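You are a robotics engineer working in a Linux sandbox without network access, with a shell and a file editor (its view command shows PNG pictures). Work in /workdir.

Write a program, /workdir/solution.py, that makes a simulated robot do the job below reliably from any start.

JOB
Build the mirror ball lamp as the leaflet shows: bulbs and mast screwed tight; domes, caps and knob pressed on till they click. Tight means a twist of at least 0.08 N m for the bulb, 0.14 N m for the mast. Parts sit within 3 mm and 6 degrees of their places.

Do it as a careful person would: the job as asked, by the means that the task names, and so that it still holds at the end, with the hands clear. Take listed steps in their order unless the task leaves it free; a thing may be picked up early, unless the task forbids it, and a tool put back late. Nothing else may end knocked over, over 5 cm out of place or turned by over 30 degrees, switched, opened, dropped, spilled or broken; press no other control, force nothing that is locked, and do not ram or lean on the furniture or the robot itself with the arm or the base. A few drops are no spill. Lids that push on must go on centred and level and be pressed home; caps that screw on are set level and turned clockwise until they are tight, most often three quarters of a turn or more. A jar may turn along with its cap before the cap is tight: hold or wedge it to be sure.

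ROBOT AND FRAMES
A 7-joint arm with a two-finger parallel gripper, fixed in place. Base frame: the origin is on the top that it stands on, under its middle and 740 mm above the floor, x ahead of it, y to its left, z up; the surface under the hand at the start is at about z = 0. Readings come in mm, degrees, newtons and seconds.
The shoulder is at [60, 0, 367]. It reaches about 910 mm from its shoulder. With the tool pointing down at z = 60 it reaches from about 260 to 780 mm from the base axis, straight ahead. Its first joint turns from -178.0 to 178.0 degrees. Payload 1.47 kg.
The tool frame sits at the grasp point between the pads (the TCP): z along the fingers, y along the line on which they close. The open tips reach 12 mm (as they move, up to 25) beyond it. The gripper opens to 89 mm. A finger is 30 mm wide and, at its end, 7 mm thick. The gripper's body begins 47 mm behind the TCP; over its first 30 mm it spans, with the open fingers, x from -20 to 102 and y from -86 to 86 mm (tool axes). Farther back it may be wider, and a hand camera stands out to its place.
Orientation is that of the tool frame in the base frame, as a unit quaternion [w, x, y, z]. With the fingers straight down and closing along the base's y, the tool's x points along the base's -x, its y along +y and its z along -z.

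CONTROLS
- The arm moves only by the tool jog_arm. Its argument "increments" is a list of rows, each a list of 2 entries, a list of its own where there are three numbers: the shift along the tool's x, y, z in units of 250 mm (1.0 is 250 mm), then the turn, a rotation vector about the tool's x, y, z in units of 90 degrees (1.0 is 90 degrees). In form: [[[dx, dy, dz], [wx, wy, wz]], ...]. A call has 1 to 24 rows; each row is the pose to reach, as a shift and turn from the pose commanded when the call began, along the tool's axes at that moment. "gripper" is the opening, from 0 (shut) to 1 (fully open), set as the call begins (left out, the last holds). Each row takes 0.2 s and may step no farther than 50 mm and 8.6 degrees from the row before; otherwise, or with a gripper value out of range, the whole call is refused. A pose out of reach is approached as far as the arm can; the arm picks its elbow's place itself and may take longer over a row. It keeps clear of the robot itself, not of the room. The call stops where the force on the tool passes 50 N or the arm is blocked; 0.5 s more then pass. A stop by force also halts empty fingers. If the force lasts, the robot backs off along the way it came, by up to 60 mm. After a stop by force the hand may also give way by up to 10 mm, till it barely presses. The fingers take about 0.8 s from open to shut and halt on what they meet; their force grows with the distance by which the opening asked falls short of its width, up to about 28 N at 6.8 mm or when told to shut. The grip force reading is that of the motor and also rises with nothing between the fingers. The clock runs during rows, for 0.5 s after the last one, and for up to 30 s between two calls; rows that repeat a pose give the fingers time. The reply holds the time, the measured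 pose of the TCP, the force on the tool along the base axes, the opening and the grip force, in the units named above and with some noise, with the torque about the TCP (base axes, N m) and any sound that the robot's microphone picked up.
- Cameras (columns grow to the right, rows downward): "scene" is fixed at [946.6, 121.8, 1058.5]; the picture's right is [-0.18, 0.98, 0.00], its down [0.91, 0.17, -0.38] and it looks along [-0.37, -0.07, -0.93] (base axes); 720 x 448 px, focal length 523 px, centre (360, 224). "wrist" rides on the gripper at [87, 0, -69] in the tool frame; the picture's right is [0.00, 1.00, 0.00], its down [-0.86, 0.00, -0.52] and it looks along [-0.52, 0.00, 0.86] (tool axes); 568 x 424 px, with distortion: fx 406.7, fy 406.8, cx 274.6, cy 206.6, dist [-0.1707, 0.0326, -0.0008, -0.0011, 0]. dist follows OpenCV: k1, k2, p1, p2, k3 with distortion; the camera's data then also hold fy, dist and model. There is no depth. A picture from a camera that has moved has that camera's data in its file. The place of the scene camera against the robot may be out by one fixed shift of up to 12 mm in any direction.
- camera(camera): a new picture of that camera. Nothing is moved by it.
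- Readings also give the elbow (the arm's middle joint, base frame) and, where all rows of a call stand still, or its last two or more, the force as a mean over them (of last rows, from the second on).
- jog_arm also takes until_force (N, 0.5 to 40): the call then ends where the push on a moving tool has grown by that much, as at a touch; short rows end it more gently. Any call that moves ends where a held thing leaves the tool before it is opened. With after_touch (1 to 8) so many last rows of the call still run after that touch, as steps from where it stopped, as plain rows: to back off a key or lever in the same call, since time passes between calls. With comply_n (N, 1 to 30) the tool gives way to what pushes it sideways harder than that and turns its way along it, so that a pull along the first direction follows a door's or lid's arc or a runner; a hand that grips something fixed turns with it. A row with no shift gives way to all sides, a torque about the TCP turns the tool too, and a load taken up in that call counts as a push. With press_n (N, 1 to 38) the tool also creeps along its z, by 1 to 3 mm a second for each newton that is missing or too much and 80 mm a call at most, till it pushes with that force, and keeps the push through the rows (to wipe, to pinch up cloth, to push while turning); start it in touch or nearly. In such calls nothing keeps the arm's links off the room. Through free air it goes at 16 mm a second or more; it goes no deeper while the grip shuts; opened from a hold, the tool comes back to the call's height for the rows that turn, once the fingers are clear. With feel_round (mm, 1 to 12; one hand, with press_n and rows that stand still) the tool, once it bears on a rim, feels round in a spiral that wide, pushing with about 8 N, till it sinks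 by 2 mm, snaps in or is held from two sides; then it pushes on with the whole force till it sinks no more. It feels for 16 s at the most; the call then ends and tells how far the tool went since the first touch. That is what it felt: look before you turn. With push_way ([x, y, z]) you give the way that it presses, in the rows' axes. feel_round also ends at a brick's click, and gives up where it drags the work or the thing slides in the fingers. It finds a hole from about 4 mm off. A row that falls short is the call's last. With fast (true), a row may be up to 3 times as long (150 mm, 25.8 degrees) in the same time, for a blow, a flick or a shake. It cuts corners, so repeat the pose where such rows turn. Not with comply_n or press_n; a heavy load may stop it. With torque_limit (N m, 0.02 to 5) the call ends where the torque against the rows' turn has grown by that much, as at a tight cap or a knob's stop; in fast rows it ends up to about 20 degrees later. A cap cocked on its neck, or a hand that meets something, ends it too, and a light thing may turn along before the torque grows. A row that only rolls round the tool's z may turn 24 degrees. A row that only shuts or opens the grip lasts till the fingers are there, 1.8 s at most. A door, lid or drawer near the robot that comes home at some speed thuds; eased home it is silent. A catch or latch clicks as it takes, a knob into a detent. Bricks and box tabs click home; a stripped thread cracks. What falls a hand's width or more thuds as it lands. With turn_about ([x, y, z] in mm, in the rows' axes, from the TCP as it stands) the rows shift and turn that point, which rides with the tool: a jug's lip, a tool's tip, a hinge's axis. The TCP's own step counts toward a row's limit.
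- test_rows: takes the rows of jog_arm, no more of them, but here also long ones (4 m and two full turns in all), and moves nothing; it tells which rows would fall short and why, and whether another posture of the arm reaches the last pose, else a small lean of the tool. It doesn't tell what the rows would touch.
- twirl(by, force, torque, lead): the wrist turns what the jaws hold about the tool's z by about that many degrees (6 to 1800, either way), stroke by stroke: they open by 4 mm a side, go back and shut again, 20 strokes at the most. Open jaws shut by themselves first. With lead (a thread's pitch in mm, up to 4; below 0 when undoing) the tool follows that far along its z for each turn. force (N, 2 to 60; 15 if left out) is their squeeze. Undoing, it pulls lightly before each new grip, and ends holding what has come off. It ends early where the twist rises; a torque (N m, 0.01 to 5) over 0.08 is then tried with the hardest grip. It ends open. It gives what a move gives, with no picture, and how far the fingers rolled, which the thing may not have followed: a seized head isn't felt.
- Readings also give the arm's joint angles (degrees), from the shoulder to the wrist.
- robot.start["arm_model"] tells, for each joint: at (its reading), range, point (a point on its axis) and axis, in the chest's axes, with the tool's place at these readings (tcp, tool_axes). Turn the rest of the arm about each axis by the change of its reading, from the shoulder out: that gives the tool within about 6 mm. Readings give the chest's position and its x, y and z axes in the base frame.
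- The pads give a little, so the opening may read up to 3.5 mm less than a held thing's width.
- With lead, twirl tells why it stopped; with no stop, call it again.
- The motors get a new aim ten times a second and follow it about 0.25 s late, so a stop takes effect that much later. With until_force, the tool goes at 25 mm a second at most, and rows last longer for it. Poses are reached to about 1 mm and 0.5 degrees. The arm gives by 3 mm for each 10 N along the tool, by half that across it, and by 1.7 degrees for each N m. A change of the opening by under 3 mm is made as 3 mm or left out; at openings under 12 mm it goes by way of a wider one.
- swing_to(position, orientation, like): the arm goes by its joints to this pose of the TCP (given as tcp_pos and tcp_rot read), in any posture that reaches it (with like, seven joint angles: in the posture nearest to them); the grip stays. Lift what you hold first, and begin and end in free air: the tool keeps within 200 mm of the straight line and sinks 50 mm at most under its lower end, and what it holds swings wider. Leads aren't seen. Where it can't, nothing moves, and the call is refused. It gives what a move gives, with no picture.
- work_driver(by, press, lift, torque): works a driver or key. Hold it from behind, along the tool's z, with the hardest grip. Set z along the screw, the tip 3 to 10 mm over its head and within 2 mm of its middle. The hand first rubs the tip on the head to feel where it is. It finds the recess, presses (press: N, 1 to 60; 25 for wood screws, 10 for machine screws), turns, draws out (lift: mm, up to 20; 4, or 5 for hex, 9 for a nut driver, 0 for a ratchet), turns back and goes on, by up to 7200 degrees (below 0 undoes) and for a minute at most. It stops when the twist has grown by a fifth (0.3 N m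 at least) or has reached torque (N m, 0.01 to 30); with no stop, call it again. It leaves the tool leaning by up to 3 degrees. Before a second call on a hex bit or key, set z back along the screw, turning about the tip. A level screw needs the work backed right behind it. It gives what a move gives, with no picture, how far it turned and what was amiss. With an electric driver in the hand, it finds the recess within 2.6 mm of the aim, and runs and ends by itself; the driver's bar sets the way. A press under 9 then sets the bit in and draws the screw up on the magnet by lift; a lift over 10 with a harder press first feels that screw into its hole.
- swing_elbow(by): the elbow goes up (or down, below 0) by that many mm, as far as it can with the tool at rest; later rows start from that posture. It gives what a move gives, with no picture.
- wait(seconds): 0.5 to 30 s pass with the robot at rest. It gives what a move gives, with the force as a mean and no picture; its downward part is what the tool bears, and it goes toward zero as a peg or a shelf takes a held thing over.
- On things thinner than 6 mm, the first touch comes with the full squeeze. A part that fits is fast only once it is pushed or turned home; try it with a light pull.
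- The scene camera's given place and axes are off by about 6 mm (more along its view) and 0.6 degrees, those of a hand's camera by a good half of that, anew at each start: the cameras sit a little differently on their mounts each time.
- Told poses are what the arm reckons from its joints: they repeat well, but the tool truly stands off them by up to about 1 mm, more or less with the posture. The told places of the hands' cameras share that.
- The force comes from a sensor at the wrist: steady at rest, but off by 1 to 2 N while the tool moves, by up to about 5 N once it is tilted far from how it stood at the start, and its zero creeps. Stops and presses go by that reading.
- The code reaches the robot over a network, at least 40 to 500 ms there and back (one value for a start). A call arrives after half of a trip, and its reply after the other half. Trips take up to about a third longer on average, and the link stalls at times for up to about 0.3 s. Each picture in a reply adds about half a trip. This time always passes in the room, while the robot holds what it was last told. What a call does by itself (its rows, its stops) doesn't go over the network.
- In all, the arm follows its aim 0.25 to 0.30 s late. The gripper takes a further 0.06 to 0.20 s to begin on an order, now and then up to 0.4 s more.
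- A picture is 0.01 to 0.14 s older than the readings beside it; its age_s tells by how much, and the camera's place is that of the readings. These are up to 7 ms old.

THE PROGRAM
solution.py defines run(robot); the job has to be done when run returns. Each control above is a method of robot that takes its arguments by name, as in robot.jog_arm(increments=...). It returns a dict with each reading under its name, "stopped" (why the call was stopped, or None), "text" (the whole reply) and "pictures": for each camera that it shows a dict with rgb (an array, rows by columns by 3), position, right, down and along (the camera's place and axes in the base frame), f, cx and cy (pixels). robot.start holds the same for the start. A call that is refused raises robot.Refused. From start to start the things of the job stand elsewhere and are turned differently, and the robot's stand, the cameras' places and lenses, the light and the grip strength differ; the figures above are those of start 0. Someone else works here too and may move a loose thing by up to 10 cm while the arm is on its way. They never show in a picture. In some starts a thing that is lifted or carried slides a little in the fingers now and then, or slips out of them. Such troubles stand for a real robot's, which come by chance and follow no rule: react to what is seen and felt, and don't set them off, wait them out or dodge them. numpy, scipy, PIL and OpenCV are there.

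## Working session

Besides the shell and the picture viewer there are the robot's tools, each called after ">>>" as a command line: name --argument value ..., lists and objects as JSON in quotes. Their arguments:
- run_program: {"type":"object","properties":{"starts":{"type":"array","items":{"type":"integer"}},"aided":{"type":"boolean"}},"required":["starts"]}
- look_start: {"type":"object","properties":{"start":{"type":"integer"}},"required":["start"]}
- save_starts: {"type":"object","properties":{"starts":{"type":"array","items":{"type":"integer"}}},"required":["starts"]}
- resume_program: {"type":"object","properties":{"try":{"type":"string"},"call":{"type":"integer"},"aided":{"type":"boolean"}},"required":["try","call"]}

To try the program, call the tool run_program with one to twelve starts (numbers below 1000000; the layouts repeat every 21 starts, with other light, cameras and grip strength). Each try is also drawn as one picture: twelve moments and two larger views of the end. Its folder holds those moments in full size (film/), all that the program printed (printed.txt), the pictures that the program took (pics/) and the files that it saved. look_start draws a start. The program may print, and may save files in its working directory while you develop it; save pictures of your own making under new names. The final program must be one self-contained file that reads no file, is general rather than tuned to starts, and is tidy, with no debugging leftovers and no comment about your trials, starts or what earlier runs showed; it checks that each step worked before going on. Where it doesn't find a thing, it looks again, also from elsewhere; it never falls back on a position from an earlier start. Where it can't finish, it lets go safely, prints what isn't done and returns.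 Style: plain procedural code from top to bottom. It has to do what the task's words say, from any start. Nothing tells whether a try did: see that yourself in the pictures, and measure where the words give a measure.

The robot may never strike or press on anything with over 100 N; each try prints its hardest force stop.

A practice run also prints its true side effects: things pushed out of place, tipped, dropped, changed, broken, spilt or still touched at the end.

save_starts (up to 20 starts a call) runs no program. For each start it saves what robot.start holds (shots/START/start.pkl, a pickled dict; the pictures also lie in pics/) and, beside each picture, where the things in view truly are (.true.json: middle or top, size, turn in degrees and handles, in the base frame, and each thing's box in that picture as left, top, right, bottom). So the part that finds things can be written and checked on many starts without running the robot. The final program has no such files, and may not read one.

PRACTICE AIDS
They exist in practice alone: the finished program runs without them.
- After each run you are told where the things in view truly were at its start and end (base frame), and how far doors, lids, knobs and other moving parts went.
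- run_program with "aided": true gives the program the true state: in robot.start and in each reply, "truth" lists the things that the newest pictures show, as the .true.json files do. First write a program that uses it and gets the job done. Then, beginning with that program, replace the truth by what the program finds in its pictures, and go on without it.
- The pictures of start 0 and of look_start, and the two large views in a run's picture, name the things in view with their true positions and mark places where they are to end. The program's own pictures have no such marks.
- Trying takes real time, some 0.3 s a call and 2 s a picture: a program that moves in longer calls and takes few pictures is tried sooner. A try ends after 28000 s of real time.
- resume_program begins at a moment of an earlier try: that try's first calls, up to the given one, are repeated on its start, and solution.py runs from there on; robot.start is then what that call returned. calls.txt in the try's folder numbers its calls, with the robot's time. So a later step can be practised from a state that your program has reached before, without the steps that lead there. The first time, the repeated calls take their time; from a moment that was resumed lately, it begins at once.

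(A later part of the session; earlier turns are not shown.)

```bash
cd /workdir; cat src/i_handling.py src/ib_raking.py
```

```text
# ---------------------------------------------------------------- taking, holding and setting down

def refit_rack(view, fuse):
    """Fits the rack anew to this picture. Tells whether it is seen about where it was, with the fuse in it."""
    rack = state["rack"]["pose"]
    hidden = mask_before(view, rack[:3, 3], [fuse])
    rack = fit_pose([view], "rack", rack, [3, 3, 0.7, 0.1, 0.1, 1], pose(rack[:3, 3]), 7, [hidden])
    dbg('rack', (rack - state["rack"]["pose"])[:3, 3], np.array(likeness(view, "rack", rack, hidden)))  # DBG
    if likeness(view, "rack", rack, hidden)[0] < 0.4:
        return False
    state["rack"]["pose"] = rack
    place_fuse()
    fitted = fit_pose([view], "fuse", fuse["pose"], [0.7, 0.7, 0.7, 2, 2, 0.01], None, 4, [hidden])
    dbg('fuse', (fitted - fuse["pose"])[:3, 3], np.array(likeness(view, "fuse", fitted, hidden)))  # DBG
    fuse["racked"] = likeness(view, "fuse", fitted, hidden)[0] > 0.15
    return fuse["racked"]


def refit(views, thing, either_way=False):
    """Fits a part that lies loose anew to these pictures. Tells whether it is seen about where it was."""
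    kind = thing["kind"]
    frame, score = fit_loose(views, thing, thing["pose"], either_way)
    dbg('refit', kind, middle_of(kind, frame) - middle_of(kind, thing["pose"]), 'turn', angle_between(frame[:3, 2], thing["pose"][:3, 2]), 'score', score, 'of', thing["match"], 'err', dbg_error(kind, frame))  # DBG
    usual = thing["match"]
    if "faint" in PARTS[kind]:
        usual = PARTS[kind]["faint"] if len(views) == 1 else 0.55
    elif kind == "fuse" and abs(frame[2, 2]) > 0.9:  # Its sides hardly show.
        usual = 0.4
    if score < (0.77 - 0.12 * thing["doubts"]) * usual:
        return False
    thing["pose"] = frame
    return True


def inspect(robot, thing):
    """Looks down on a loose part from two sides, which shows best whether it is there and which end is which."""
    DBG['tag'] = 'ends ' + thing['kind']  # DBG
    if not refit(look_closely(robot, middle_of(thing["kind"], thing["pose"])), thing, True):
        thing["doubts"] = min(thing["doubts"] + 1, 3)
        lose(thing)
        raise Trouble(f"the {thing['kind']} is not where it was")
    tell_ends(robot, thing)


def refit_held(view):
    """Measures how the held part sits between the fingers. Gives how far its foot is from where it was thought."""
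    kind, before = state["held"]["kind"], view["tool"] @ state["in_hand"]
    pivot = pose(grip_point(kind, before), view["tool"][:3, :3])
    wide = radius_of(kind) > state["width"] / 2 + 4
    hidden = cover(view, place_balls(view["tool"][None], hand_balls(state["width"]))[0]) & wide
    down = -UP @ view["tool"][:3, :3] * [1, 0, 1]
    frame = fit_pose([view], kind, before, [2, 0.5, 2, 0.5, 0.7, 0.5], pivot, 8, [hidden])
    fits = [(likeness(view, kind, frame, hidden)[0] + 0.12, frame)]
    end_on = kind == "bulb"  # The camera looks nearly along a bulb, where its shading easily passes for a swing.
    for slide, swung in ((0, 0), (5, 0), (10, 0), (2, -10), (2, 10), (2, -25), (2, 25)):
        guess = nudged(pivot, np.r_[slide * down, 0, swung, 0])
        spread = [3, 0.5, 3, 0.7, 1 if end_on and not swung else 4, 0.7]
        frame = fit_pose([view], kind, guess @ inverse(pivot) @ before, spread, guess, 12, [hidden])
        fits.append((likeness(view, kind, frame, hidden)[0] - abs(swung) / 400 - 0.1 * bool(end_on and swung), frame))
    edges, frame = max(fits, key=lambda fit: fit[0])
    sight, moved = unit(pivot[:3, 3] - view["pose"][:3, 3]), grip_point(kind, frame) - pivot[:3, 3]
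    frame = shifted(frame, -sight * (moved @ sight) * ramp(np.linalg.norm(np.cross(moved, sight)), 4, 1.5))
    dbg('held', kind, 'foot', (frame - before)[:3, 3], 'turn', angle_between(frame[:3, 2], before[:3, 2]), np.array([f[0] for f in fits]), 'err', dbg_error(kind, frame))  # DBG
    if edges < 0.4:
        raise Trouble(f"the {kind} does not sit between the fingers as it should")
    state["in_hand"] = inverse(view["tool"]) @ frame
    return np.linalg.norm((frame - before)[:3, 3])


def seated_match(view, kind, seat):
    """How well the picture shows such a part at this seat on the lamp."""
    frame = state["lamp"]["pose"] @ seat
    hidden = mask_before(view, middle_of(kind, frame), [seated(kind, seat[:2, 3])])
    if kind == "fuse":
        kind, frame = "fuse top", shifted(frame, UP * (length_of("fuse") - length_of("fuse top")))
    fitted = fit_pose([view], kind, frame, [0.7, 0.7, 0.7, 1, 1, 0.01], None, 4, [hidden])
    edges, colour, share = likeness(view, kind, fitted, hidden)
    dbg('seated', kind, (fitted - frame)[:3, 3], np.array([edges, colour, share]), 'err', dbg_error(kind, frame))  # DBG
    return edges * ramp(colour, 0, 0.3) * ramp(share, 0.15, 0.35) * (np.linalg.norm((fitted - frame)[:3, 3]) < 3)


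def seen_seated(robot, kind, seat):
    """Whether such a part is at this seat on the lamp, seen from here or else from two other sides."""
    DBG['tag'] = 'after ' + kind  # DBG
    views = [take_view(robot)]
    while True:
        if refit_lamp(views[-1]) is False:
            find_lamp(robot)
        if seated_match(views[-1], kind, seat) > (0.3 if kind == "fuse" else 0.45):
            return True
        if len(views) == 3:
            return False
        views.append(look_at(robot, middle_of(kind, state["lamp"]["pose"] @ seat), 220, (20, 35), views))


def check_seated(robot, thing):
    if not seen_seated(robot, thing["kind"], thing["seat"]):
        lose(thing)
        raise Trouble(f"the {thing['kind']} is not seen in its place")


def draw_back(robot):
    jog(robot, shifted(state["tool"], -BACK * state["tool"][:3, 2]), step=15)


def reach_in(robot, target):
    """Brings the open fingers round a part, gently. If they meet something, they try a little to either side."""
    back = 30
    for aside in (0, 1.2, -1.2):
        goal = shifted(target, aside * target[:3, 1])
        settle(robot, shifted(goal, -back * goal[:3, 2]), 0.5)
        stopped = jog(robot, goal, step=5, until_force=6)["stopped"]
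        short = np.linalg.norm((state["tool"] - goal)[:3, 3])
        if not stopped or short <= 2:
            return
        dbg('met', aside, 'short', short)  # DBG
        back = min(short + 6, 30)
    raise Trouble("the fingers met something on their way to the part")


def approach(robot, thing, behind):
    """Takes the hand to this posture behind a part, and makes sure that the part is still there."""
    travel(robot, behind)
    before, tool = thing["pose"], state["tool"]
    DBG['tag'] = 'pre ' + thing['kind']  # DBG
    if thing["seat"] is not None:
        check_seated(robot, thing)
    elif thing["racked"]:
        if not refit_rack(take_view(robot), thing):
            find_rack(robot)
            raise Trouble("the fuse is not where it was")
    elif not refit([take_view(robot)], thing):
        inspect(robot, thing)
    kind = thing["kind"]
    moved = np.linalg.norm(grip_point(kind, thing["pose"]) - grip_point(kind, before))
    if moved > 7 or angle_between(thing["pose"][:3, 2], before[:3, 2]) > (15 if kind == "bulb" else 30):
        raise Trouble(f"the {kind} lies otherwise than it seemed")
    if np.abs(state["tool"] - tool).max() > 1:
        travel(robot, behind)


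def grasp(robot, plan):
    """Shuts the fingers on a part as planned. Gives the force and torque that were read just before."""
    thing, kind = plan["thing"], plan["thing"]["kind"]
    set_opening(robot, plan["opening"])
    approach(robot, thing, plan["behind"])
    target = thing["pose"] @ plan["grasp"]
    try:
        reach_in(robot, target)
        unloaded = rest(robot)
        if plan["width"] < THIN and abs(thing["pose"][2, 2]) < 0.5:
            jog(robot, shifted(target, -UP * 5), step=1, until_force=3)
            ease(robot, unloaded[0], 1)
            dbg('touched', (state["tool"] - target)[:3, 3], state["force"] - unloaded[0])  # DBG
        set_opening(robot, 0)
        dbg('grip', kind, state["width"], 'expected', plan["width"], 'F', state["force"])  # DBG
        if abs(state["width"] - plan["width"]) > max(3.6, 0.07 * plan["width"]):
            set_opening(robot, plan["opening"])
            raise Trouble(f"the fingers did not close on the {kind}")
    except Trouble:
        draw_back(robot)
        state["shunned"].append(plan["behind"])
        if thing["seat"] is None and not thing["racked"]:
            lose(thing)
        raise
    state.update(held=thing, in_hand=inverse(state["tool"]) @ target @ inverse(plan["grip"]), gripped=state["width"])
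    state["in_hand"][1, 3] = inverse(plan["grip"])[1, 3]
    return unloaded


def take(robot, plan):
    """Takes a loose part as planned and lifts it."""
    grasp(robot, plan)
    plan["thing"]["racked"] = False
    move(robot, shifted(state["tool"], plan["lift"]), step=15)


def aim(place):
    """The tool's pose that stands the held part at this place, with the least turn from how the tool is now."""
    part = state["tool"] @ state["in_hand"]
    return pose(place[:3, 3], swing_onto(part[:3, 2], place[:3, 2]) @ part[:3, :3]) @ inverse(state["in_hand"])


def rate_carry(places, lift):
    return rate_places(state["held"], inverse(state["in_hand"]), state["width"], shifted(places, UP * 2), lift)


def carry(robot, places, lift):
    """Carries the held part to this lift above the easiest of these places, and gives that place."""
    joints, costs = rate_carry(places, lift)
    costs += np.abs(joints[:, 1] - state["joints"]).max(axis=1) / 400
    dbg('carry', costs.min())  # DBG
    if not np.isfinite(costs.min()):
        raise Trouble(f"there is no way to set the {state['held']['kind']} down")
    travel(robot, joints[costs.argmin(), 1])
    return places[costs.argmin()]


def let_go(robot):
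    """Opens the fingers, wide enough also for a part that has slid to their root, and draws back."""
    state["held"] = None
    set_opening(robot, max(state["width"], state["gripped"]) + 11)
    draw_back(robot)


def put_down(robot, places):
    """Sets the held part down on the table at one of these places."""
    place = carry(robot, places, LIFT)
    DBG['tag'] = 'put ' + state['held']['kind']  # DBG
    try:
        refit_held(take_view(robot))
    except Trouble as trouble:
        print(trouble)
    unloaded = rest(robot)[0]
    thing = state["held"]
    if jog(robot, aim(shifted(place, UP * 25)), step=5, until_force=6)["stopped"]:
        ease(robot, unloaded, 1)
    for _ in range(3):
        height = thing["pose"][2, 3]
        jog(robot, aim(shifted(place, -UP * 8)), step=2, until_force=5)
        ease(robot, unloaded, 1)
        if not place[2, 3] + 5 < thing["pose"][2, 3] < height - 1:
            break
    dbg('put', thing['kind'], (thing["pose"] - place)[:3, 3], state["force"] - unloaded)  # DBG
    let_go(robot)
    thing.update(pose=shifted(place, (thing["pose"] - place)[:3, 3] * [1, 1, 0]), parked=True)


def put_aside(robot):
    """Frees the hand: the part goes to a free spot on the table, standing or lying as suits the grip.

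    If neither does, it is let go from fingers that point straight down, as low over the table as can be.
    """
    thing = state["held"]
    rises = resting_rises(thing["kind"], True)[:1 if thing["kind"] in ("bulb", "mast") else 2]
    places = np.vstack([places_on_table(thing, rise) for rise in rises])
    if not np.isfinite(rate_carry(places, LIFT)[1].min()):
        height = loaded_hand()[:, 2:].sum(axis=1).max() + 1
        places = spun([pose(spot + UP * height, turn([0, 1, 0], 180)) for spot in free_spots(thing)]) @ state["in_hand"]
    put_down(robot, places)


# ---------------------------------------------------------------- making parts easier to take

EASY = 12.0  # A part whose best grasp costs more than this is first moved to a better place.


def distance_out(thing):
    return np.linalg.norm(middle_of(thing["kind"], thing["pose"])[:2])


def cheapest(plans):
    """The first plan that is plainly good, or else the best of them all."""
    best = NO_PLAN
    for plan in plans:
        best = min(best, plan, key=lambda candidate: candidate["cost"])
        if best["cost"] < 8:
            break
    return best


def righted_places(thing):
    """Places at which a part stands; for one that is upside down, places close above which it is let go on its side."""
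    return places_on_table(thing, 90) if thing["pose"][2, 2] > -0.7 else shifted(places_on_table(thing, 0), UP * 5)


def rearrange(robot, things, limit, easy=EASY):
    """Moves one of these parts to a free spot, turning it toward upright if it can. Tells whether there was a way."""
    plan = cheapest(plan_grasp(thing, righted_places(thing), LIFT, grip) for thing in things
                    if "mouth" in PARTS[thing["kind"]] for grip in grip_zones(thing))
    if plan["cost"] > easy:
        plan = min(plan, cheapest(plan_pinch(thing) for thing in things), key=lambda candidate: candidate["cost"])
    dbg('rearrange', plan_text(plan), 'places' in plan or DBG.get('pinch'))  # DBG
    if plan["cost"] >= limit:
        return False
    take(robot, plan)
    put_down(robot, plan["places"]) if "places" in plan else put_aside(robot)
    return True


def take_rake(robot, mast):
    """Takes the mast by its nut, with its rod pointing ahead of the fingers."""
    grips, slants, costs = grips_of("mast", MAST_NUT)
    ahead = np.isin(np.abs(slants), (130, 140, 150))
    for _ in range(3):
        if mast["pose"] is None:
            find_part(robot, mast)
        plans = rate_grasps(mast, grips[ahead], grip_width("mast", MAST_NUT))
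        totals = costs[ahead] + [plan["cost"] for plan in plans]
        dbg('rake', plan_text(plans[totals.argmin()]), totals.min())  # DBG
        if np.isfinite(totals.min()):
            return take(robot, plans[totals.argmin()])
        plan = plan_pinch(mast)
        if plan is NO_PLAN:
            break
        take(robot, plan)
        places = places_on_table(mast, resting_rises("mast", False)[0])
        put_down(robot, places[angle_between(places[:, :3, 2], places[:, :3, 3]) < 100])
    raise Trouble("there is no way to take the mast as a rake")


def sweeps(thing):
    """Poses of the mast with its rod low behind a part, and for each the way in which it sweeps the part nearer."""
    middle = middle_of(thing["kind"], thing["pose"]) * [1, 1, 0]
    body = place_balls(thing["pose"][None], part_balls(thing["kind"]))[0]
    places, ways = [], []
    for side, yaw, dip in itertools.product((-1, 1), range(12, 80, 6), (10, 18, 26)):
        along = turn(UP, side * yaw) @ unit(middle)
        way, axis = side * np.cross(UP, along), unit(along - UP * np.tan(np.radians(dip)))
        tip = middle + along * (24 - dip / 3) + UP * 5 - way * (((middle - body[:, :3]) @ way + body[:, 3]).max() + 12)
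        places.append(pose(tip - axis * length_of("mast"), axes_from(axis)))
        ways.append(way)
    return spun(places, 10), np.repeat(ways, 36, axis=0)


def plan_sweep(thing):
    """The best stroke of the held mast: its first pose, its shift, where the part ends, and the posture above it."""
    places, ways = sweeps(thing)
    tools, middle = places @ inverse(state["in_hand"]), middle_of(thing["kind"], thing["pose"])
    joints, costs = rate(tools, state["width"], state["width"], obstacles(), LIFT)
    usable = np.flatnonzero(np.isfinite(costs))
    if not len(usable):
        raise Trouble(f"the {thing['kind']} lies too far off")
    tools, ways, lengths = tools[usable], ways[usable], np.zeros(len(usable))
    for length in range(20, 200, 20):
        moved = np.concatenate([place_balls(shifted(tools, ways * length), loaded_hand()),
                                place_balls(shifted(np.tile(thing["pose"], (len(ways), 1, 1)), ways * length),
                                            part_balls(thing["kind"]))], axis=1)
        before = np.linalg.norm((middle + ways * (length - 40))[:, :2], axis=1)
        lengths[(lengths == length - 20) & (before > WITHIN_REACH - 30) & (inland(middle + ways * length) > -10)
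                & (clearance(moved, obstacles([thing]), table=False) > 4)] = length
    ends = middle + ways * (lengths[:, None] - 12)
    totals = costs[usable] + np.maximum(np.linalg.norm(ends[:, :2], axis=1), WITHIN_REACH - 30) / 4 + lengths / 40
    best = totals.argmin()
    dbg('sweep', len(usable), 'cost', costs[usable][best], 'yaw', angle_between(ways[best], middle * [1, 1, 0]) - 90, 'length', lengths[best], 'from', distance_out(thing), 'to', np.linalg.norm(ends[best, :2]), 'tilt', angle_between(tools[best, :3, 2], -UP), 'roll', tools[best, 2, 1], joints[usable[best], 0])  # DBG
    return places[usable[best]], ways[best] * lengths[best], ends[best], joints[usable[best], 1]


def rake_in(robot, thing):
    """Sweeps a part that lies out of reach nearer with the rod of the mast."""
    take_rake(robot, loose("mast")[0])
    for _ in range(4):
        place, shift, end, above = plan_sweep(thing)
        travel(robot, above)
        DBG['tag'] = 'rake'  # DBG
        refit_held(take_view(robot))
        target = aim(place)
        try:
            move(robot, shifted(target, UP * 35), step=10)
            move(robot, target, step=5, until_force=8)
            move(robot, shifted(target, shift), step=8, until_force=8)
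        finally:
            lose(thing)
            thing["near"] = end
            jog(robot, shifted(state["tool"], LIFT - unit(shift) * 8), step=10)
        find_part(robot, thing)
        if distance_out(thing) < WITHIN_REACH:
            break
    put_aside(robot)


def bring_near(robot, thing):
    """Brings a part in from the edge of reach, while the mast is still free to rake for it."""
    if thing["pose"] is None:
        find_part(robot, thing)
    for _ in range(2):
        if distance_out(thing) < AT_HAND:
            return
        reachable = distance_out(thing) < OUT_OF_REACH
        if reachable and not thing["ends_known"]:
            inspect(robot, thing)
        dbg('near', thing['kind'], distance_out(thing))  # DBG
        if not (reachable and rearrange(robot, [thing], 2 * EASY)) and distance_out(thing) > WITHIN_REACH:
            rake_in(robot, thing)


def clear_round(robot, thing):
    """Moves one of the loose parts that crowd this one out of the way. Tells whether there was a way."""
    body = place_balls(thing["pose"][None], part_balls(thing["kind"]))
    return rearrange(robot, [other for other in loose() if other["pose"] is not None and other is not thing
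                             and not other["racked"] and clearance(body, [other], table=False)[0] < 45], np.inf)
```

```bash
cd /workdir; cat src/j_building.py src/z_dbg.py; cat runs/051_start248/printed.txt; ls runs/051_start248; wc -l runs/051_start248/calls.txt
```

```text
# ---------------------------------------------------------------- setting parts on the lamp

SCREWED = ("bulb", "mast")
# Twists on the mast in N m: the one aimed at, and what will do if the fingers slip first. Both are well over tight.
MAST_TWIST, LEAST_MAST_TWIST = 0.26, 0.19


def fetch(robot, kind, spot):
    """Takes a part of this kind in a grip that serves to set it on the lamp."""
    for moves in range(5):
        if all(thing["pose"] is None for thing in loose(kind)):
            find_part(robot, loose(kind)[0])
        things = [thing for thing in loose(kind) if thing["pose"] is not None]
        things = [thing for thing in things if strayed(thing)] or things
        reachable = [thing for thing in things if distance_out(thing) < OUT_OF_REACH]
        for thing in reachable:
            if not thing["ends_known"]:
                inspect(robot, thing)
        plan = cheapest(plan_grasp(thing, *places_on_lamp(kind, spot))
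                        for thing in reachable if not toppled_ball(thing))
        dbg('=====', kind, plan_text(plan), distance_out(things[0]))  # DBG
        easy = EASY + 6 * moves
        if plan["cost"] < easy or not rearrange(robot, reachable, plan["cost"] - 2, easy):
            if plan is not NO_PLAN:
                return take(robot, plan)
            if distance_out(things[0]) > WITHIN_REACH and kind != "mast" and loose("mast"):
                rake_in(robot, things[0])
            elif not clear_round(robot, things[0]):
                break
    lose(things[0])
    raise Trouble(f"there is no way to take the {kind}")


def foot_height():
    return apply(inverse(state["lamp"]["pose"]), state["held"]["pose"][:3, 3])[2]


def press(robot, force, **options):
    """Pushes straight down with this force."""
    way = (-UP @ state["tool"][:3, :3]).tolist()
    return note(robot.jog_arm(increments=[[[0, 0, 0], [0, 0, 0]]] * 8, press_n=force, push_way=way, **options))


def holds_fast(robot, unloaded):
    """Tries the held part with a light pull. Tells whether the lamp holds it."""
    ease(robot, unloaded, 1)
    height = foot_height()
    for _ in range(10):
        if foot_height() > height + 3 or (state["force"] - unloaded)[2] < -3:
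            break
        jog(robot, shifted(state["tool"], UP * 0.8), hold=1)
    fast = (state["force"] - unloaded)[2] < -3
    dbg('pull', foot_height() - height, state["force"] - unloaded, 'fast', fast)  # DBG
    ease(robot, unloaded)
    return fast


def lower(robot, unloaded):
    """Lowers the held part onto its place, feeling for the way where it meets a rim. Tells whether it went on.

    A bulb is in its socket as soon as it is low enough, unless it was dragged aside and so tilted in the fingers.
    """
    bulb, start = state["held"]["kind"] == "bulb", state["tool"]
    meets, low, end = PARTS[state["held"]["kind"]]["way"]
    bottom, enough, felt = low - 6 * (low < end + 10), low + min(meets - low, 12) / 2, False
    for _ in range(8):
        height = foot_height()
        stopped = jog(robot, shifted(state["tool"], UP * (bottom - height)), step=2 if meets < low + 30 else 4,
                      until_force=6)["stopped"]
        ease(robot, unloaded, 2 * bool(stopped))
        dbg('down', foot(), state["force"] - unloaded)  # DBG
        if not stopped or foot_height() < (enough if bulb else low + 2):
            break
        if foot_height() > height - 1:
            if felt:
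                break
            if foot_height() < low + 7 and holds_fast(robot, unloaded):
                return True
            felt = press(robot, 8, feel_round=4)
            ease(robot, unloaded, 2)
            dbg('felt', foot(), state["force"] - unloaded)  # DBG
    return foot_height() < enough and not (bulb and np.linalg.norm((state["tool"] - start)[:2, 3]) > 3)


def click(robot, unloaded):
    """Presses the held part on, harder and harder, till a light pull shows that it is fast."""
    for force in (15, 24, 33):
        press(robot, force)
        dbg('press', force, foot(), state["force"] - unloaded)  # DBG
        if holds_fast(robot, unloaded):
            return True
    return False


def leave_on_lamp(robot, spot, height):
    """Lets the held part go, and notes it as sitting at this height."""
    thing = state["held"]
    let_go(robot)
    thing["seat"] = pose([*spot, height])
    set_lamp(state["lamp"]["pose"])


def hover(robot, spot):
    """Brings the held part close over its place, with the lamp and the part's seat in the fingers freshly measured."""
    kind, looked = state["held"]["kind"], False
    for _ in range(5):
        carry(robot, *places_on_lamp(kind, spot))
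        DBG['tag'] = 'hover ' + kind  # DBG
        view = take_view(robot)
        seen = refit_lamp(view)
        if seen is False or seen is None and not looked:
            find_lamp(robot)
            looked = True
        elif refit_held(view) < 6:
            return settle(robot, aim(state["lamp"]["pose"] @ pose([*spot, PARTS[kind]["way"][0] + 7])))
    raise Trouble(f"the {kind} can't be brought over its place")


def set_on(robot, spot):
    """Carries the held part to the lamp, sets it on its place and lets it go.

    A bulb gets one try in each grip, since a miss tilts it between the fingers.
    """
    kind = state["held"]["kind"]
    meets, low, end = PARTS[kind]["way"]
    for _ in range(1 if kind == "bulb" else 3):
        hover(robot, spot)
        unloaded = rest(robot)[0]
        if lower(robot, unloaded) and (not PARTS[kind].get("clicks") or click(robot, unloaded)):
            break
        lifted = shifted(state["tool"], UP * (meets + 30 - foot_height()))
        stuck = jog(robot, lifted, step=2 if meets < low + 30 else 4, until_force=6)["stopped"]
        if stuck and holds_fast(robot, unloaded):
            break
    else:
        raise Trouble(f"the {kind} does not go on")
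    leave_on_lamp(robot, spot, low if kind in SCREWED else end)


def press_again(robot, thing):
    """Takes a part that sits on its place and presses it till it is fast."""
    plan = plan_grasp(thing, spun(thing["pose"]), LIFT)
    if plan is NO_PLAN:
        raise Trouble(f"there is no way to press the {thing['kind']} on")
    fast = click(robot, grasp(robot, plan)[0])
    leave_on_lamp(robot, thing["seat"][:2, 3], thing["seat"][2, 3])
    if not fast:
        raise Trouble(f"the {thing['kind']} does not click")


def twirl_from_above(robot, thing, height, **options):
    """Takes a loosely set part from above, with the finger tips at this height of it, and screws it in."""
    width = 2 * radius_of(thing["kind"], height + 3)
    grasps = spun(pose([0, 0, height + tip_depth(width)], turn([0, 1, 0], 180)))
    joints, costs = rate(thing["pose"] @ grasps, width, width + 14, obstacles([thing]), UP * 40)
    if not np.isfinite(costs.min()):
        raise Trouble(f"there is no way to turn the {thing['kind']}")
    best = (costs + np.abs(joints[:, 2] - state["joints"]).max(axis=1) / 400).argmin()
    set_opening(robot, width + 14)
    approach(robot, thing, joints[best, 2])
    try:
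        reach_in(robot, thing["pose"] @ grasps[best])
        top = state["tool"][2, 3]  # DBG
        reply = note(robot.twirl(**options))
        dbg('twirled', top - state["tool"][2, 3])  # DBG
    finally:
        draw_back(robot)
    thing["seat"][2, 3] = PARTS[thing["kind"]]["way"][2]
    set_lamp(state["lamp"]["pose"])
    return reply


def screw_bulb(robot, bulb):
    reply = twirl_from_above(robot, bulb, 28.5, by=1800, force=15, torque=0.2, lead=3)
    if "torque asked for" not in str(reply["stopped"]):
        raise Trouble("the bulb did not become tight")


def tighten_nut(robot, mast):
    """One stroke on the mast's nut, in small steps that feel the twist. Gives the twist at each step."""
    plan = plan_grasp(mast, spun(mast["pose"]), LIFT, MAST_NUT)
    dbg('nut', plan_text(plan))  # DBG
    if plan is NO_PLAN:
        raise Trouble("there is no way to take the mast's nut")
    force, torque = grasp(robot, plan)
    twists, axis = [0.0], mast["pose"][:3, 3]
    for _ in range(14):
        ahead = pose(axis, turn(UP, -8)) @ pose(-axis) @ state["tool"]
        gap = clearance(place_balls(ahead[None], hand_balls(plan["width"] + 11)), obstacles())[0]
        if twists[-1] > MAST_TWIST or gap < 2:
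            break
        row = [[0, 0, 0], (-UP @ state["tool"][:3, :3] * 3 / 90).tolist()]
        note(robot.jog_arm(increments=[row] * 3, turn_about=apply(inverse(state["tool"]), axis).tolist()))
        lever = (state["tool"][:3, 3] - axis) / 1000
        twists.append((state["torque"] - torque + np.cross(lever, state["force"] - force))[2])
        dbg('twist', twists[-1], state["force"] - force)  # DBG
    leave_on_lamp(robot, STUD, mast["seat"][2, 3])
    return twists


def screw_mast(robot, mast):
    """Runs the mast down by its rod, then turns its nut up to the twist aimed at, or twice till the fingers slip."""
    twirl_from_above(robot, mast, 135, by=1440, force=15, lead=1)
    hard_strokes = 0
    for _ in range(5):
        twists = tighten_nut(robot, mast)
        hard_strokes += np.convolve(twists, [0.5, 0.5]).max() > LEAST_MAST_TWIST
        if twists[-1] > MAST_TWIST or hard_strokes == 2:
            return
    raise Trouble("the mast did not become tight")


def fell_home(robot, thing, spot):
    """Whether a part that was lost near its place is seen to sit on it."""
    kind = thing["kind"]
    if np.linalg.norm((thing["near"] - apply(state["lamp"]["pose"], [*spot, 0]))[:2]) < 40 and not seated(kind, spot):
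        for height in PARTS[kind]["way"][2:0:-1][:1 + (kind in SCREWED)]:
            if seen_seated(robot, kind, pose([*spot, height])):
                thing["seat"] = pose([*spot, height])
                set_lamp(state["lamp"]["pose"])
                return True
    return False


def do_step(robot, kind, spot):
    """One step of the leaflet. After a trouble it frees the hand, looks again and goes on from where things are."""
    state["shunned"] = []
    dbg_checkpoint(f'before {state.get("done", 0)} {kind}')  # DBG
    for attempt in range(20):
        try:
            if thing := state["held"]:
                put_aside(robot)
                lose(thing)
            for thing in loose():
                lost = thing["pose"] is None and thing["near"] is not None
                if lost and not (thing["kind"] == kind and fell_home(robot, thing, spot)):
                    find_part(robot, thing)
            if not seated(kind, spot):
                for thing in loose():
                    if kind == "mast" and thing["kind"] != "mast" and attempt < 10:
                        bring_near(robot, thing)
                fetch(robot, kind, spot)
                set_on(robot, spot)
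            elif PARTS[kind].get("clicks"):
                press_again(robot, seated(kind, spot))
            if kind in SCREWED:
                (screw_bulb if kind == "bulb" else screw_mast)(robot, seated(kind, spot))
            check_seated(robot, seated(kind, spot))
            return True
        except (Trouble, robot.Refused) as trouble:
            print(f"{kind}: {trouble}")
            dbg('TROUBLE', trouble)  # DBG
            dbg_checkpoint('trouble')  # DBG
    return False


def stand_clear(robot):
    """Sets down what is still in the hand, straight below if there is no other way, and takes the hand away."""
    try:
        if state["held"]:
            put_aside(robot)
    except (Trouble, robot.Refused) as trouble:
        print(trouble)
    try:
        if state["held"]:
            jog(robot, shifted(state["tool"], -UP * state["tool"][2, 3]), step=5, until_force=5)
            let_go(robot)
        if state["lamp"]["pose"] is not None:
            look_at(robot, apply(state["lamp"]["pose"], UP * 100), 400)
    except (Trouble, robot.Refused) as trouble:
        print(trouble)


def run(robot):
    robot = Counting(robot)  # DBG
    begin(robot) if not dbg_restore(robot) else note(robot.start)  # DBG:    begin(robot)
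    done = state.get("done", 0)  # DBG:    done = 0
    try:
        explore(robot) if 'CKPT' not in globals() else None  # DBG:        explore(robot)
        while done < len(STEPS) and do_step(robot, *STEPS[done]):
            done += 1
            state["done"] = done  # DBG
    except (Trouble, robot.Refused) as trouble:
        print(trouble)
    dbg_checkpoint('end')  # DBG
    stand_clear(robot)
    print("Not done: " + ", ".join(kind for kind, _ in STEPS[done:]) if STEPS[done:] else "The lamp is built.")


import pickle, time, os, base64
DBG = dict(log=[], t0=time.time(), clock=0, verbose=False, n=0, tag='', out=None)
def dbg(*a):
    line = f"{DBG['n']}|{DBG['clock']:.0f} " + ' '.join(str(np.round(x, 2 if np.abs(x).max() < 1.001 else 1).tolist() if isinstance(x, (np.ndarray, float, np.floating)) else x) for x in a).replace(', ', ',')
    if DBG['out'] is None: print(line, flush=True)
    else: DBG['out'].write(line + '\n'); DBG['out'].flush()
def dbg_reply(reply):
    DBG['clock'] = reply['clock']
    extra = {k: (v.split(';')[0].replace('the force on the tool changed by as much as was asked', 'touch').replace('stopped in ', '') if k == 'stopped' else v) for k, v in reply.items() if k not in ('text', 'clock', 'tcp_pos', 'tcp_rot', 'ft_force', 'ft_torque', 'width', 'grasp_force', 'joint angles', 'elbow', "joints allow a turn about the tool's z of", 'chest position', 'chest axes', 'truth', 'pictures', 'arm_model', 'mean force', 'stops so far') and v is not None and not k.startswith('stopped in')}
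    if extra or DBG['verbose']:
        dbg('   .', 'z', reply['tcp_pos'][2], 'F', reply['ft_force'], 'T', reply['ft_torque'], 'w', reply['width'], extra or '')
def dbg_picture(picture):
    if DBG['out'] is None: return
    e = dict(pic={k: v for k, v in picture.items() if k != 'rgb'}, png=cv2.imencode('.png', picture['rgb'])[1], tool=state['tool'], width=state['width'], joints=state['joints'], tag=DBG['tag'], n=DBG['n'], state=dbg_state(), truth=DBG.get('truth'))
    with open('views.pkl', 'ab') as f: pickle.dump(e, f)
def dbg_state():
    return dict(state)
def dbg_checkpoint(name):
    if DBG['out'] is None: return
    dbg('checkpoint', name)
    pickle.dump((DBG['n'], dbg_state()), open(f"ckpt_{DBG['n']}.pkl", 'wb'))
class Counting:
    def __init__(self, robot):
        self.robot, self.start, self.Refused = robot, robot.start, robot.Refused
        DBG['out'] = open('dbg.txt', 'w')
    def __getattr__(self, name):
        def call(**k):
            DBG['n'] += 1
            r = getattr(self.robot, name)(**k)
            if 'truth' in r: DBG['truth'] = r['truth']
            DBG['text'] = r.get('text')
            return r
        return call
def dbg_restore(robot):
    if 'CKPT' not in globals(): return False
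    DBG['n'], saved = pickle.loads(base64.b64decode(CKPT))
    state.update(saved)
    if 'empty_view' not in state:
        state['empty_view'] = dict(lens=np.array([[406.7, 0, 274.6], [0, 406.8, 206.6], [0, 0, 1]]), dist=[-0.17, 0.03, 0, 0, 0], hidden=np.pad(np.zeros((250, 508), bool), ((30, 144), (30, 30)), constant_values=1))
    for t in state['things']: t.setdefault('match', 0.7); t.setdefault('parked', False); t.setdefault('missed_at', []); t.setdefault('ends_known', not ('dome' in t['kind'] and t['pose'] is not None and abs(t['pose'][2, 2]) < .03))
    state.setdefault('swung', False)
    if 'STOP' in globals(): del STEPS[STOP:]
    return True
def dbg_truth(spot, within=30):
    to_lamp = inverse(state['lamp']['pose'])
    dbg('truth', [(t['name'], np.round(apply(to_lamp, t['centre']), 1).tolist(), t['tilt'], t['foot_top_z']) for t in DBG.get('truth', []) if np.hypot(*apply(to_lamp, t['centre'])[:2] - spot) < within and t['name'] not in ('lamp base', 'reflector')])
def foot():
    return apply(inverse(state['lamp']['pose']), (state['tool'] @ state['in_hand'])[:3, 3])
def thing_of(kind, i=0):
    return [t for t in state['things'] if t['kind'] == kind and t['seat'] is None][i]
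def plan_text(plan):
    if 'thing' not in plan: return 'NONE'
    g = plan['grip']; tool = plan['thing']['pose'] @ plan['grasp']
    slant = np.degrees(np.arctan2(-g[0, 2], -g[2, 2]))
    return 'c%.1f/sl%.0f/tilt%.0f/o%.0f' % (plan['cost'], slant, angle_between(tool[:3, 2], -UP), plan['opening'] - plan['width'])
def dbg_error(kind, frame):
    name = {'knob': 'speed knob', 'top cap': 'tip cap', 'ball': 'mirror ball'}.get(kind, kind)
    extra = length_of(kind) / 2
    c = [(np.array(t['centre']) - apply(frame, UP * extra), t['tilt']) for t in DBG.get('truth', []) if t['name'] == name]
    if not c: return '-'
    d, tilt = min(c, key=lambda a: np.linalg.norm(a[0]))
    return f"{np.round(d, 1).tolist()} tilt {tilt}/{angle_between(frame[:3, 2], UP):.0f}"
ball: the ball is not where it was
ball: the ball lies otherwise than it seemed
ball: the ball lies otherwise than it seemed
ball: a move was stopped: stopped in row 7: the arm was blocked (forearm on something outside); the commanded pose is now the measured one
ball: the ball lies otherwise than it seemed
ball: a move was stopped: stopped in row 7: the arm was blocked (forearm on something outside); the commanded pose is now the measured one
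The lamp is built.
calls.txt
film
film.png
pics
printed.txt
solution.py
1140 runs/051_start248/calls.txt
```

```bash
cd /workdir; sed -n 925,1075p runs/051_start248/calls.txt | cut -c1-260
```

```text
925 1763.3 s camera
926 1766.2 s swing_to
927 1766.3 s camera
928 1769.8 s swing_to
929 1769.9 s camera
930 1781.2 s jog_arm
931 1784.3 s swing_to
932 1784.4 s camera
933 1787.8 s jog_arm
934 1788.6 s jog_arm
935 1790.6 s jog_arm
936 1791.7 s wait
937 1793.4 s jog_arm
938 1795.0 s jog_arm
939 1796.8 s swing_to
940 1797.9 s swing_to
941 1799.0 s swing_to
942 1799.1 s camera
943 1800.6 s wait
944 1802.8 s jog_arm
945 1806.7 s jog_arm
946 1807.7 s jog_arm
947 1809.5 s jog_arm
948 1814.4 s jog_arm
949 1817.1 s swing_to
950 1819.6 s swing_to
951 1819.7 s camera
952 1821.8 s swing_to
953 1823.5 s swing_to
954 1825.0 s swing_to
955 1825.1 s camera
956 1827.4 s swing_to
957 1827.5 s camera
958 1830.7 s swing_to
959 1832.8 s swing_to
960 1834.8 s swing_to
961 1837.5 s jog_arm
962 1839.3 s jog_arm
963 1840.9 s swing_to
964 1843.5 s swing_to
965 1845.3 s swing_to
966 1845.4 s camera
967 1848.0 s swing_to
968 1848.1 s camera
969 1852.2 s swing_to
970 1852.2 s camera
971 1856.5 s swing_to
972 1856.5 s camera
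973 1862.9 s jog_arm
974 1866.2 s swing_to
975 1868.6 s swing_to
976 1868.7 s camera
977 1877.4 s jog_arm
978 1881.2 s swing_to
979 1883.6 s swing_to
980 1883.7 s camera
981 1887.0 s jog_arm
982 1888.8 s jog_arm
983 1889.9 s wait
984 1891.6 s jog_arm
985 1893.0 s jog_arm
986 1895.1 s swing_to
987 1895.2 s camera
988 1896.6 s wait
989 1898.8 s jog_arm
990 1902.7 s jog_arm
991 1903.7 s jog_arm
992 1905.5 s jog_arm
993 1912.1 s jog_arm
994 1913.5 s swing_to
995 1917.8 s swing_to
996 1919.1 s swing_to
997 1919.2 s camera
998 1921.7 s jog_arm
999 1923.5 s jog_arm
1000 1925.6 s swing_to
1001 1927.0 s swing_to
1002 1929.3 s swing_to
1003 1929.4 s camera
1004 1932.0 s swing_to
1005 1932.1 s camera
1006 1935.3 s swing_to
1007 1935.4 s camera
1008 1938.9 s swing_to
1009 1939.0 s camera
1010 1944.8 s jog_arm
1011 1948.2 s swing_to
1012 1949.5 s swing_to
1013 1950.5 s swing_to
1014 1950.6 s camera
1015 1953.7 s jog_arm
1016 1954.5 s jog_arm
1017 1955.3 s jog_arm
1018 1956.1 s jog_arm
1019 1958.1 s jog_arm
1020 1959.2 s wait
1021 1960.9 s jog_arm
1022 1962.3 s jog_arm
1023 1964.8 s swing_to
1024 1965.8 s swing_to
1025 1966.7 s swing_to
1026 1967.7 s swing_to
1027 1968.6 s swing_to
1028 1969.6 s swing_to
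1029 1970.6 s swing_to
1030 1971.6 s swing_to
1031 1972.6 s swing_to
1032 1973.6 s swing_to
1033 1974.6 s swing_to
1034 1975.7 s swing_to
1035 1976.7 s swing_to
1036 1977.7 s swing_to
1037 1978.7 s swing_to
1038 1979.7 s swing_to
1039 1980.7 s swing_to
1040 1981.7 s swing_to
1041 1982.7 s swing_to
1042 1983.6 s swing_to
1043 1984.6 s swing_to
1044 1985.6 s swing_to
1045 1986.6 s swing_to
1046 1987.6 s swing_to
1047 1988.5 s swing_to
1048 1989.5 s swing_to
1049 1989.6 s camera
1050 1991.0 s wait
1051 1993.2 s jog_arm
1052 1996.8 s jog_arm
1053 1997.8 s jog_arm
1054 1999.6 s jog_arm
1055 2003.5 s jog_arm
1056 2004.9 s swing_to
1057 2008.6 s swing_to
1058 2008.7 s camera
1059 2012.1 s jog_arm
1060 2013.9 s jog_arm
1061 2015.0 s wait
1062 2016.2 s jog_arm
1063 2017.8 s jog_arm
1064 2019.0 s swing_to
1065 2020.0 s swing_to
1066 2020.9 s swing_to
1067 2021.8 s swing_to
1068 2022.8 s swing_to
1069 2023.7 s swing_to
1070 2024.6 s swing_to
1071 2025.7 s swing_to
1072 2026.6 s swing_to
1073 2027.5 s swing_to
1074 2028.3 s swing_to
1075 2028.4 s camera
```

```bash
cd /workdir; cat src/g_looking.py
```

```text
# ---------------------------------------------------------------- looking

SEARCH_ORDER = ["blue dome", "green dome", "yellow dome", "red dome", "ball", "fuse cap", "collar", "top cap", "mast",
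                "bulb", "reflector", "knob", "fuse"]
CONVINCING = {"lamp": 0.15, "rack": 0.6, "leaflet": 0.31}  # The least support at which a big thing counts as found.


def take_view(robot):
    """A picture of the hand's camera, with the hand and what it holds masked."""
    picture = robot.camera(camera="wrist")["pictures"]["wrist"]
    dbg_picture(picture)  # DBG
    return make_view(picture, "wrist", place_balls(state["tool"][None], loaded_hand())[0])


def sight_line():
    """The frame in the tool's axes whose z is the camera's line of sight, or the freest one past a held part."""
    if not state["held"]:
        return state["camera_mount"]
    probe = dict(state["empty_view"], pose=state["camera_mount"])
    room = cv2.distanceTransform(np.pad(~cover(probe, loaded_hand()), 1).astype(np.uint8), cv2.DIST_L2, 3)
    row, column = np.unravel_index(room.argmax(), room.shape)
    return state["camera_mount"] @ pose([0, 0, 0], swing_onto(UP, np.linalg.solve(probe["lens"], [column, row, 1])))


def viewpoints(points, distance, leans, yaw_step=30):
    """Tool poses from which the hand's camera looks at the points, and the lean of each."""
    cameras, slants = [], []
    for point in points:
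        for lean in leans:
            for way in range(0, 360, 60) if lean else [0]:
                along = turn(heading(way), lean) @ -UP
                for yaw in range(0, 360, yaw_step):
                    cameras.append(pose(point - along * distance, axes_from(along, heading(yaw))))
                    slants.append(lean)
    return np.array(cameras) @ inverse(sight_line()), np.array(slants)


def free_postures(tools, gap=25):
    """Joint angles for these tool poses, and their cost: infinite if out of reach or too near something."""
    joints, reached = postures(tools)
    costs = np.full(len(tools), np.inf)
    usable = np.flatnonzero(reached)
    usable = usable[posture_clearance(joints[usable]) > gap]
    costs[usable] = posture_cost(joints[usable]) + np.abs(joints[usable] - state["joints"]).max(axis=1) / 120
    return joints, costs


def arrive(robot, joints):
    """Tries to take the arm to a posture for which there are others, and tells whether it got there."""
    held = state["held"]
    try:
        travel(robot, joints)
    except Trouble as trouble:
        if held and not state["held"]:
            raise
        print(trouble)
        return False
    return True


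def table_cells(views):
    """Spots 20 mm apart: those within the outline of what the pictures show of the table, or all if they show none."""
    xs, ys = np.meshgrid(np.arange(-500, 1000, 20.0), np.arange(-1000, 1000, 20.0))
    cells = np.column_stack([xs.ravel(), ys.ravel(), 0 * xs.ravel()])
    brown = np.zeros(len(cells), bool)
    for view in views:
        pixels = project(view, cells)
        brown |= shown(view, pixels) & (sample(view["colours"]["table"], pixels) > 0.7)
    brown = cv2.morphologyEx(brown.reshape(xs.shape).astype(np.uint8), cv2.MORPH_OPEN, np.ones((2, 2)), anchor=(0, 0))
    if not brown.any():
        return cells
    labels = cv2.connectedComponents(cv2.dilate(brown, np.ones((5, 5))))[1] * brown
    largest = labels == 1 + np.bincount(labels.ravel())[1:].argmax()
    outline = cv2.convexHull(cv2.findNonZero(largest.astype(np.uint8)))
    return cells[cv2.fillConvexPoly(np.zeros_like(brown), outline, 1).ravel() > 0]


def survey(robot, cells, distance=445):
    """Takes pictures from high up until the table within reach has been seen. Yields each as it comes."""
    reach = np.hypot(cells[:, 0], cells[:, 1])
    unseen = cells[(reach < 930) & (stand_clearance(np.c_[cells + UP * 80, 0 * reach][:, None]) > 0)]
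    tools, slants = viewpoints(unseen[::17], distance, (0, 16), 60)
    joints, costs = free_postures(tools)
    usable = np.isfinite(costs)
    tools, joints, slants = tools[usable], joints[usable], slants[usable]
    probe = dict(state["empty_view"])
    sights = []
    for tool in tools:
        probe["pose"] = tool @ state["camera_mount"]
        sights.append(shown(probe, project(probe, unseen)))
    sights, wanted = np.array(sights), np.ones(len(unseen), bool)
    while True:
        gains = (sights & wanted).sum(axis=1)
        moves = np.abs(joints - state["joints"]).max(axis=1)
        best = (gains * (1 - slants / 200) / (1 + 0.1 * posture_cost(joints) + moves / 600)).argmax()
        if gains[best] < 8:
            return
        if arrive(robot, joints[best]):
            wanted &= ~sights[best]
            yield take_view(robot)
        sights[best] = False


def look_at(robot, point, distance, leans=(0, 20), unlike=(), axis=None):
    """A picture of this point from an easy posture.

    If it can be, it is taken from another side than the given pictures, and from near either end of the given axis.
    """
    for farther in (1, 1.25, 1.6, 2.2):
        tools, slants = viewpoints([point], distance * farther, leans)
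        joints, costs = free_postures(tools)
        costs += slants / 40
        if axis is not None:
            costs += 12 * ramp(np.abs((tools @ sight_line())[:, :3, 2] @ axis), 0.7, 0.4)
        for view in unlike:
            turns = np.linalg.norm(turn_vector(view["tool"][:3, :3].T @ tools[:, :3, :3]), axis=1)
            costs += 6 * np.exp(-(turns / 60) ** 2)
        if np.isfinite(costs.min()) and arrive(robot, joints[costs.argmin()]):
            return take_view(robot)
    raise Trouble("no place to look from")


def look_closely(robot, point):
    """Two pictures of this point from close above it."""
    first = look_at(robot, point, 230, (0, 12, 25))
    return [first, look_at(robot, point, 230, (15, 25), [first])]


def mask_before(view, point, skip):
    """The mask of the hand and of the things that stand between the camera and this point."""
    eye = view["pose"][:3, 3]
    nearer = [thing for thing in obstacles(skip)
              if np.linalg.norm(apply(thing["pose"], bounds_of(thing["kind"])[0]) - eye) < np.linalg.norm(point - eye)
              and not (thing["kind"] in FLOORS and over(thing, point)[0])]
    return view["hidden"] | silhouettes(view, nearer)


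def fit_loose(views, thing, frame, either_way):
    """Fits a part that lies about there to these pictures. Gives its pose and its match."""
    masks = [mask_before(view, middle_of(thing["kind"], frame), [thing]) for view in views]
    return fit_resting(views, masks, thing["kind"], frame, either_way)


def tell_ends(robot, thing):
    """Settles which end of a loose part is which. A short, plain one tells it only by its hole, seen aslant."""
    kind, frame = thing["kind"], thing["pose"]
    if kind in ("knob", "fuse cap", "reflector", "top cap"):
        middle, over_end = middle_of(kind, frame), pose(UP * length_of(kind), turn([1, 0, 0], 180))
        DBG['tag'] = 'hole ' + kind  # DBG
        view = look_at(robot, middle, 210, (35, 50), axis=frame[:3, 2])
        hidden = mask_before(view, middle, [thing])
        fitted, score = fit_resting([view], [hidden], kind, frame, False)
        holes = [hole_match(view, kind, way, hidden) for way in (fitted, fitted @ over_end)]
        dbg('ends', kind, score, np.array(holes), unit(view["pose"][:3, 3] - middle) @ frame[:3, 2], 'err', dbg_error(kind, frame))  # DBG
        if score > 0.4 and abs(unit(view["pose"][:3, 3] - middle) @ frame[:3, 2]) > 0.5 and holes[1] > holes[0]:
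            thing["pose"] = frame @ over_end
    thing["ends_known"] = True


def set_lamp(frame):
    """Notes where the lamp stands, and with it the parts that are on it."""
    state["lamp"]["pose"] = frame
    for thing in state["things"]:
        if thing["seat"] is not None:
            thing["pose"] = frame @ thing["seat"]


def seated(kind, spot):
    """The part of this kind that is on the lamp at this spot, if any."""
    return next((thing for thing in state["things"] if thing["kind"] == kind and thing["seat"] is not None
                 and np.allclose(thing["seat"][:2, 3], spot)), None)


def place_fuse():
    """A fuse that is still in the rack stands in its hole."""
    for thing in state["things"]:
        if thing["racked"]:
            thing["pose"] = shifted(state["rack"]["pose"], UP * 5)


def loose(kind=None):
    return [thing for thing in state["things"]
            if thing["kind"] in PARTS and thing["seat"] is None and kind in (None, thing["kind"])]


def on_table(spots):
    return inland(spots) > -25


def strayed(thing):
    """Whether a loose part is known to lie on the lamp."""
    return thing["pose"] is not None and over(state["lamp"], middle_of(thing["kind"], thing["pose"]))[0]


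def take_stock(views, fallen):
    """Finds all parts that lie loose on the table anew in these pictures."""
    things = [thing for thing in loose() if not (thing is state["held"] or thing["racked"] or strayed(thing))]
    for thing in things:
        thing["pose"] = None
    for kind in SEARCH_ORDER:
        lost = [thing for thing in things if thing["kind"] == kind]
        found = detect(views, kind, resting_rises(kind, fallen), on_table) if lost else []
        dbg('assign', kind, [round(float(s), 2) for _, s in found[:len(lost) + 1]]) if lost else None  # DBG
        for thing, (frame, score) in zip(lost, found):
            if score > (0.33 if PARTS[kind]["colour"] in HUES else 0.5):
                thing.update(pose=frame, match=min(score, 0.75), ends_known=not (fallen or on_its_side(kind, frame)))


def find_big(robot, views, kind, more=()):
    """The pose of the lamp, the rack or the leaflet. Surveys the table again while the pictures leave it in doubt."""
    for distance in (500, 470, 445):
        frame, support = locate_big([*views, *more], kind)
        if support > CONVINCING[kind]:
            return frame
        views += survey(robot, state["table"], distance)
    return locate_big([*views, *more], kind)[0]


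def explore(robot):
    """Finds the lamp, the rack, the leaflet and the parts, and calibrates the hand's camera on the way."""
    jog(robot, shifted(state["tool"], UP * max(0, 380 - state["tool"][2, 3])))
    scene = make_view(robot.start["pictures"]["scene"], "scene", np.zeros((0, 4)))
    views = list(survey(robot, table_cells([scene])))
    state["cast"]["wrist"] = colour_cast(views)
    for view in views:
        view["colours"] = colour_maps(view, state["cast"]["wrist"])
    picture = robot.camera(camera="scene")["pictures"]["scene"]
    robot_balls = np.vstack([place_balls(state["tool"][None], loaded_hand())[0], arm_balls(state["joints"][None])[0]])
    scene = make_view(picture, "scene", robot_balls)
    state["table"] = table_cells(views + [scene])
    lamp = find_big(robot, views, "lamp")
    set_lamp(calibrate(views, lamp))
    state["leaflet"]["pose"] = find_big(robot, views, "leaflet", [scene])
    close = []
    for leans in ((0,), (0, 25), (25,), (25,)):
        close.append(look_at(robot, apply(state["lamp"]["pose"], UP * PLATE_TOP), 280, leans, close))
    views += close
    set_lamp(calibrate(views, state["lamp"]["pose"]))
    frame, support = locate_big(views, "leaflet")
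    if support > CONVINCING["leaflet"]:
        state["leaflet"]["pose"] = frame
    state["rack"]["pose"] = find_big(robot, views, "rack")
    place_fuse()
    take_stock(views, False)


def searches(robot, thing):
    """Looks for a part round where it was, then on the lamp, then all over the table. Yields the finds of each stage.

    After repeated misses it allows that the part leans on something, or has pushed others from their places.
    """
    kind, views, stubborn = thing["kind"], [], thing["doubts"] > 1
    rises = resting_rises(kind, True) + leaning_rises(kind) * stubborn
    if thing["near"] is not None:
        near = thing["near"] * [1, 1, 0]
        for leans in ((0, 20), (20,)):
            views.append(look_at(robot, near, 400, leans, views))
        yield detect(views, kind, rises, lambda spots: np.linalg.norm(spots - near, axis=1) < 260)
    close = find_lamp(robot)
    for _ in range(2):
        close.append(look_at(robot, apply(state["lamp"]["pose"], UP * PLATE_TOP), 300, (20,), close))
    overhang = length_of(kind) / 2
    yield detect(close, kind, rises, lambda spots: over(state["lamp"], spots, overhang), state["lamp"])
    views += [*close, *survey(robot, state["table"], 445 - 30 * thing["doubts"])]
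    if stubborn and kind != "fuse":
        take_stock(views, True)
        thing["pose"] = None
    yield detect(views, kind, rises, on_table)
    yield detect(views, kind, rises, lambda spots: over(state["rack"], spots, overhang), state["rack"])


def find_part(robot, thing):
    """Finds a part whose place is not known. The finds are looked at closely, till one of them is convincing."""
    kind, fair = thing["kind"], PARTS[thing["kind"]].get("faint", 0.5)
    fits = [(None, fair - 0.05 * thing["doubts"])]
    for frame, score in (find for finds in searches(robot, thing) for find in finds[:3]):
        dbg('assign', kind, [round(float(score), 2)], middle_of(kind, frame), 'err', dbg_error(kind, frame))  # DBG
        if score > 0.75 * fits[0][1] and np.linalg.norm(frame[:2, 3]) < 1050:
            DBG['tag'] = 'find ' + kind  # DBG
            fits.append(fit_loose(look_closely(robot, middle_of(kind, frame)), thing, frame, True))
            dbg('close', kind, fits[-1][1], middle_of(kind, fits[-1][0]), 'err', dbg_error(kind, fits[-1][0]))  # DBG
            if fits[-1][1] > fair + 0.12:
                break
    frame, score = max(fits, key=lambda fit: fit[1])
    if frame is None:
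        thing.update(near=None, doubts=min(thing["doubts"] + 1, 3))
        raise Trouble(f"the {kind} is not to be seen")
    dbg('found', kind, score, middle_of(kind, frame), 'err', dbg_error(kind, frame))  # DBG
    thing.update(pose=frame, match=min(score, 0.75), ends_known=False)
    tell_ends(robot, thing)


def refit_lamp(view, guess=None):
    """Fits the lamp anew to this picture. Tells whether it is seen about where it was; None if too little shows."""
    before = state["lamp"]["pose"]
    set_lamp(before if guess is None else guess)
    hidden = view["hidden"] | silhouettes(view, [thing for thing in obstacles() if thing["kind"] in PARTS])
    fitted, fits = state["lamp"]["pose"], []
    for reach in (3, 10, 10):
        pivot = pose(apply(fitted, UP * PLATE_TOP))
        fitted = fit_pose([view], "lamp", fitted, [3, 3, 1, 0.15, 0.15, 1], pivot, reach, [hidden])
        fits.append((*likeness(view, "lamp", fitted, hidden)[::2], fitted))
        if fits[-1][0] > 0.8:
            break
    edges, share, fitted = max(fits, key=lambda fit: fit[0])
    dbg('lamp', (fitted - before)[:3, 3], 'edges', edges, 'share', share, len(fits))  # DBG
    seen = None if share < 0.04 else bool(edges > 0.6)
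    set_lamp(fitted if seen else before)
    return seen


def find_lamp(robot):
    """Looks at the lamp, and for it if it is gone, till a fresh picture bears its place out. Gives the pictures."""
    views, guess = [], state["lamp"]["pose"]
    for _ in range(5):
        views.append(look_at(robot, apply(guess, UP * PLATE_TOP), 380, (0, 20), views))
        if refit_lamp(views[-1], guess):
            return views
        guess = locate_big(views, "lamp")[0]
    raise Trouble("the lamp is not to be seen")


def find_rack(robot):
    """Looks for the rack, first round where it was."""
    views, middle = [], apply(state["rack"]["pose"], bounds_of("rack")[0])
    for distance in (450, 360):
        views.append(look_at(robot, middle, distance, (0, 20), views))
    state["rack"]["pose"] = find_big(robot, views, "rack")
    place_fuse()


def begin(robot):
    """Sets up the state from what the robot tells at the start."""
    start = robot.start
    learn_arm(start["arm_model"], np.array(start["chest position"]))
    state.update(held=None, shunned=[], swung=False)
    note(start)
    kinds = ["lamp", "rack", "leaflet"] + [kind for kind, part in PARTS.items() for _ in range(part["count"])]
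    things = [dict(kind=kind, pose=None, near=None, seat=None, match=0.7, doubts=0, ends_known=True,
                   racked=kind == "fuse", parked=False) for kind in kinds]
    state.update(things=things, lamp=things[0], rack=things[1], leaflet=things[2],
                 cast=dict(scene=colour_cast([start["pictures"]["scene"]]), wrist=np.zeros(2)),
                 told_mount=inverse(state["tool"]) @ told_camera(start["pictures"]["wrist"]))
    state["camera_mount"] = state["told_mount"]
    view = make_view(start["pictures"]["wrist"], "wrist", place_balls(state["tool"][None], loaded_hand())[0])
    hand_and_border = np.pad(view["hidden"][1:-1, 1:-1], 1, constant_values=1).astype(np.uint8)
    state["empty_view"] = dict(lens=view["lens"], dist=view["dist"],
                               hidden=cv2.dilate(hand_and_border, np.ones((61, 61))) > 0)
```

>>> save_starts --starts '[248]'

```text
shots/248: start.pkl, pics/000_scene.true.json, pics/000_wrist.true.json
```

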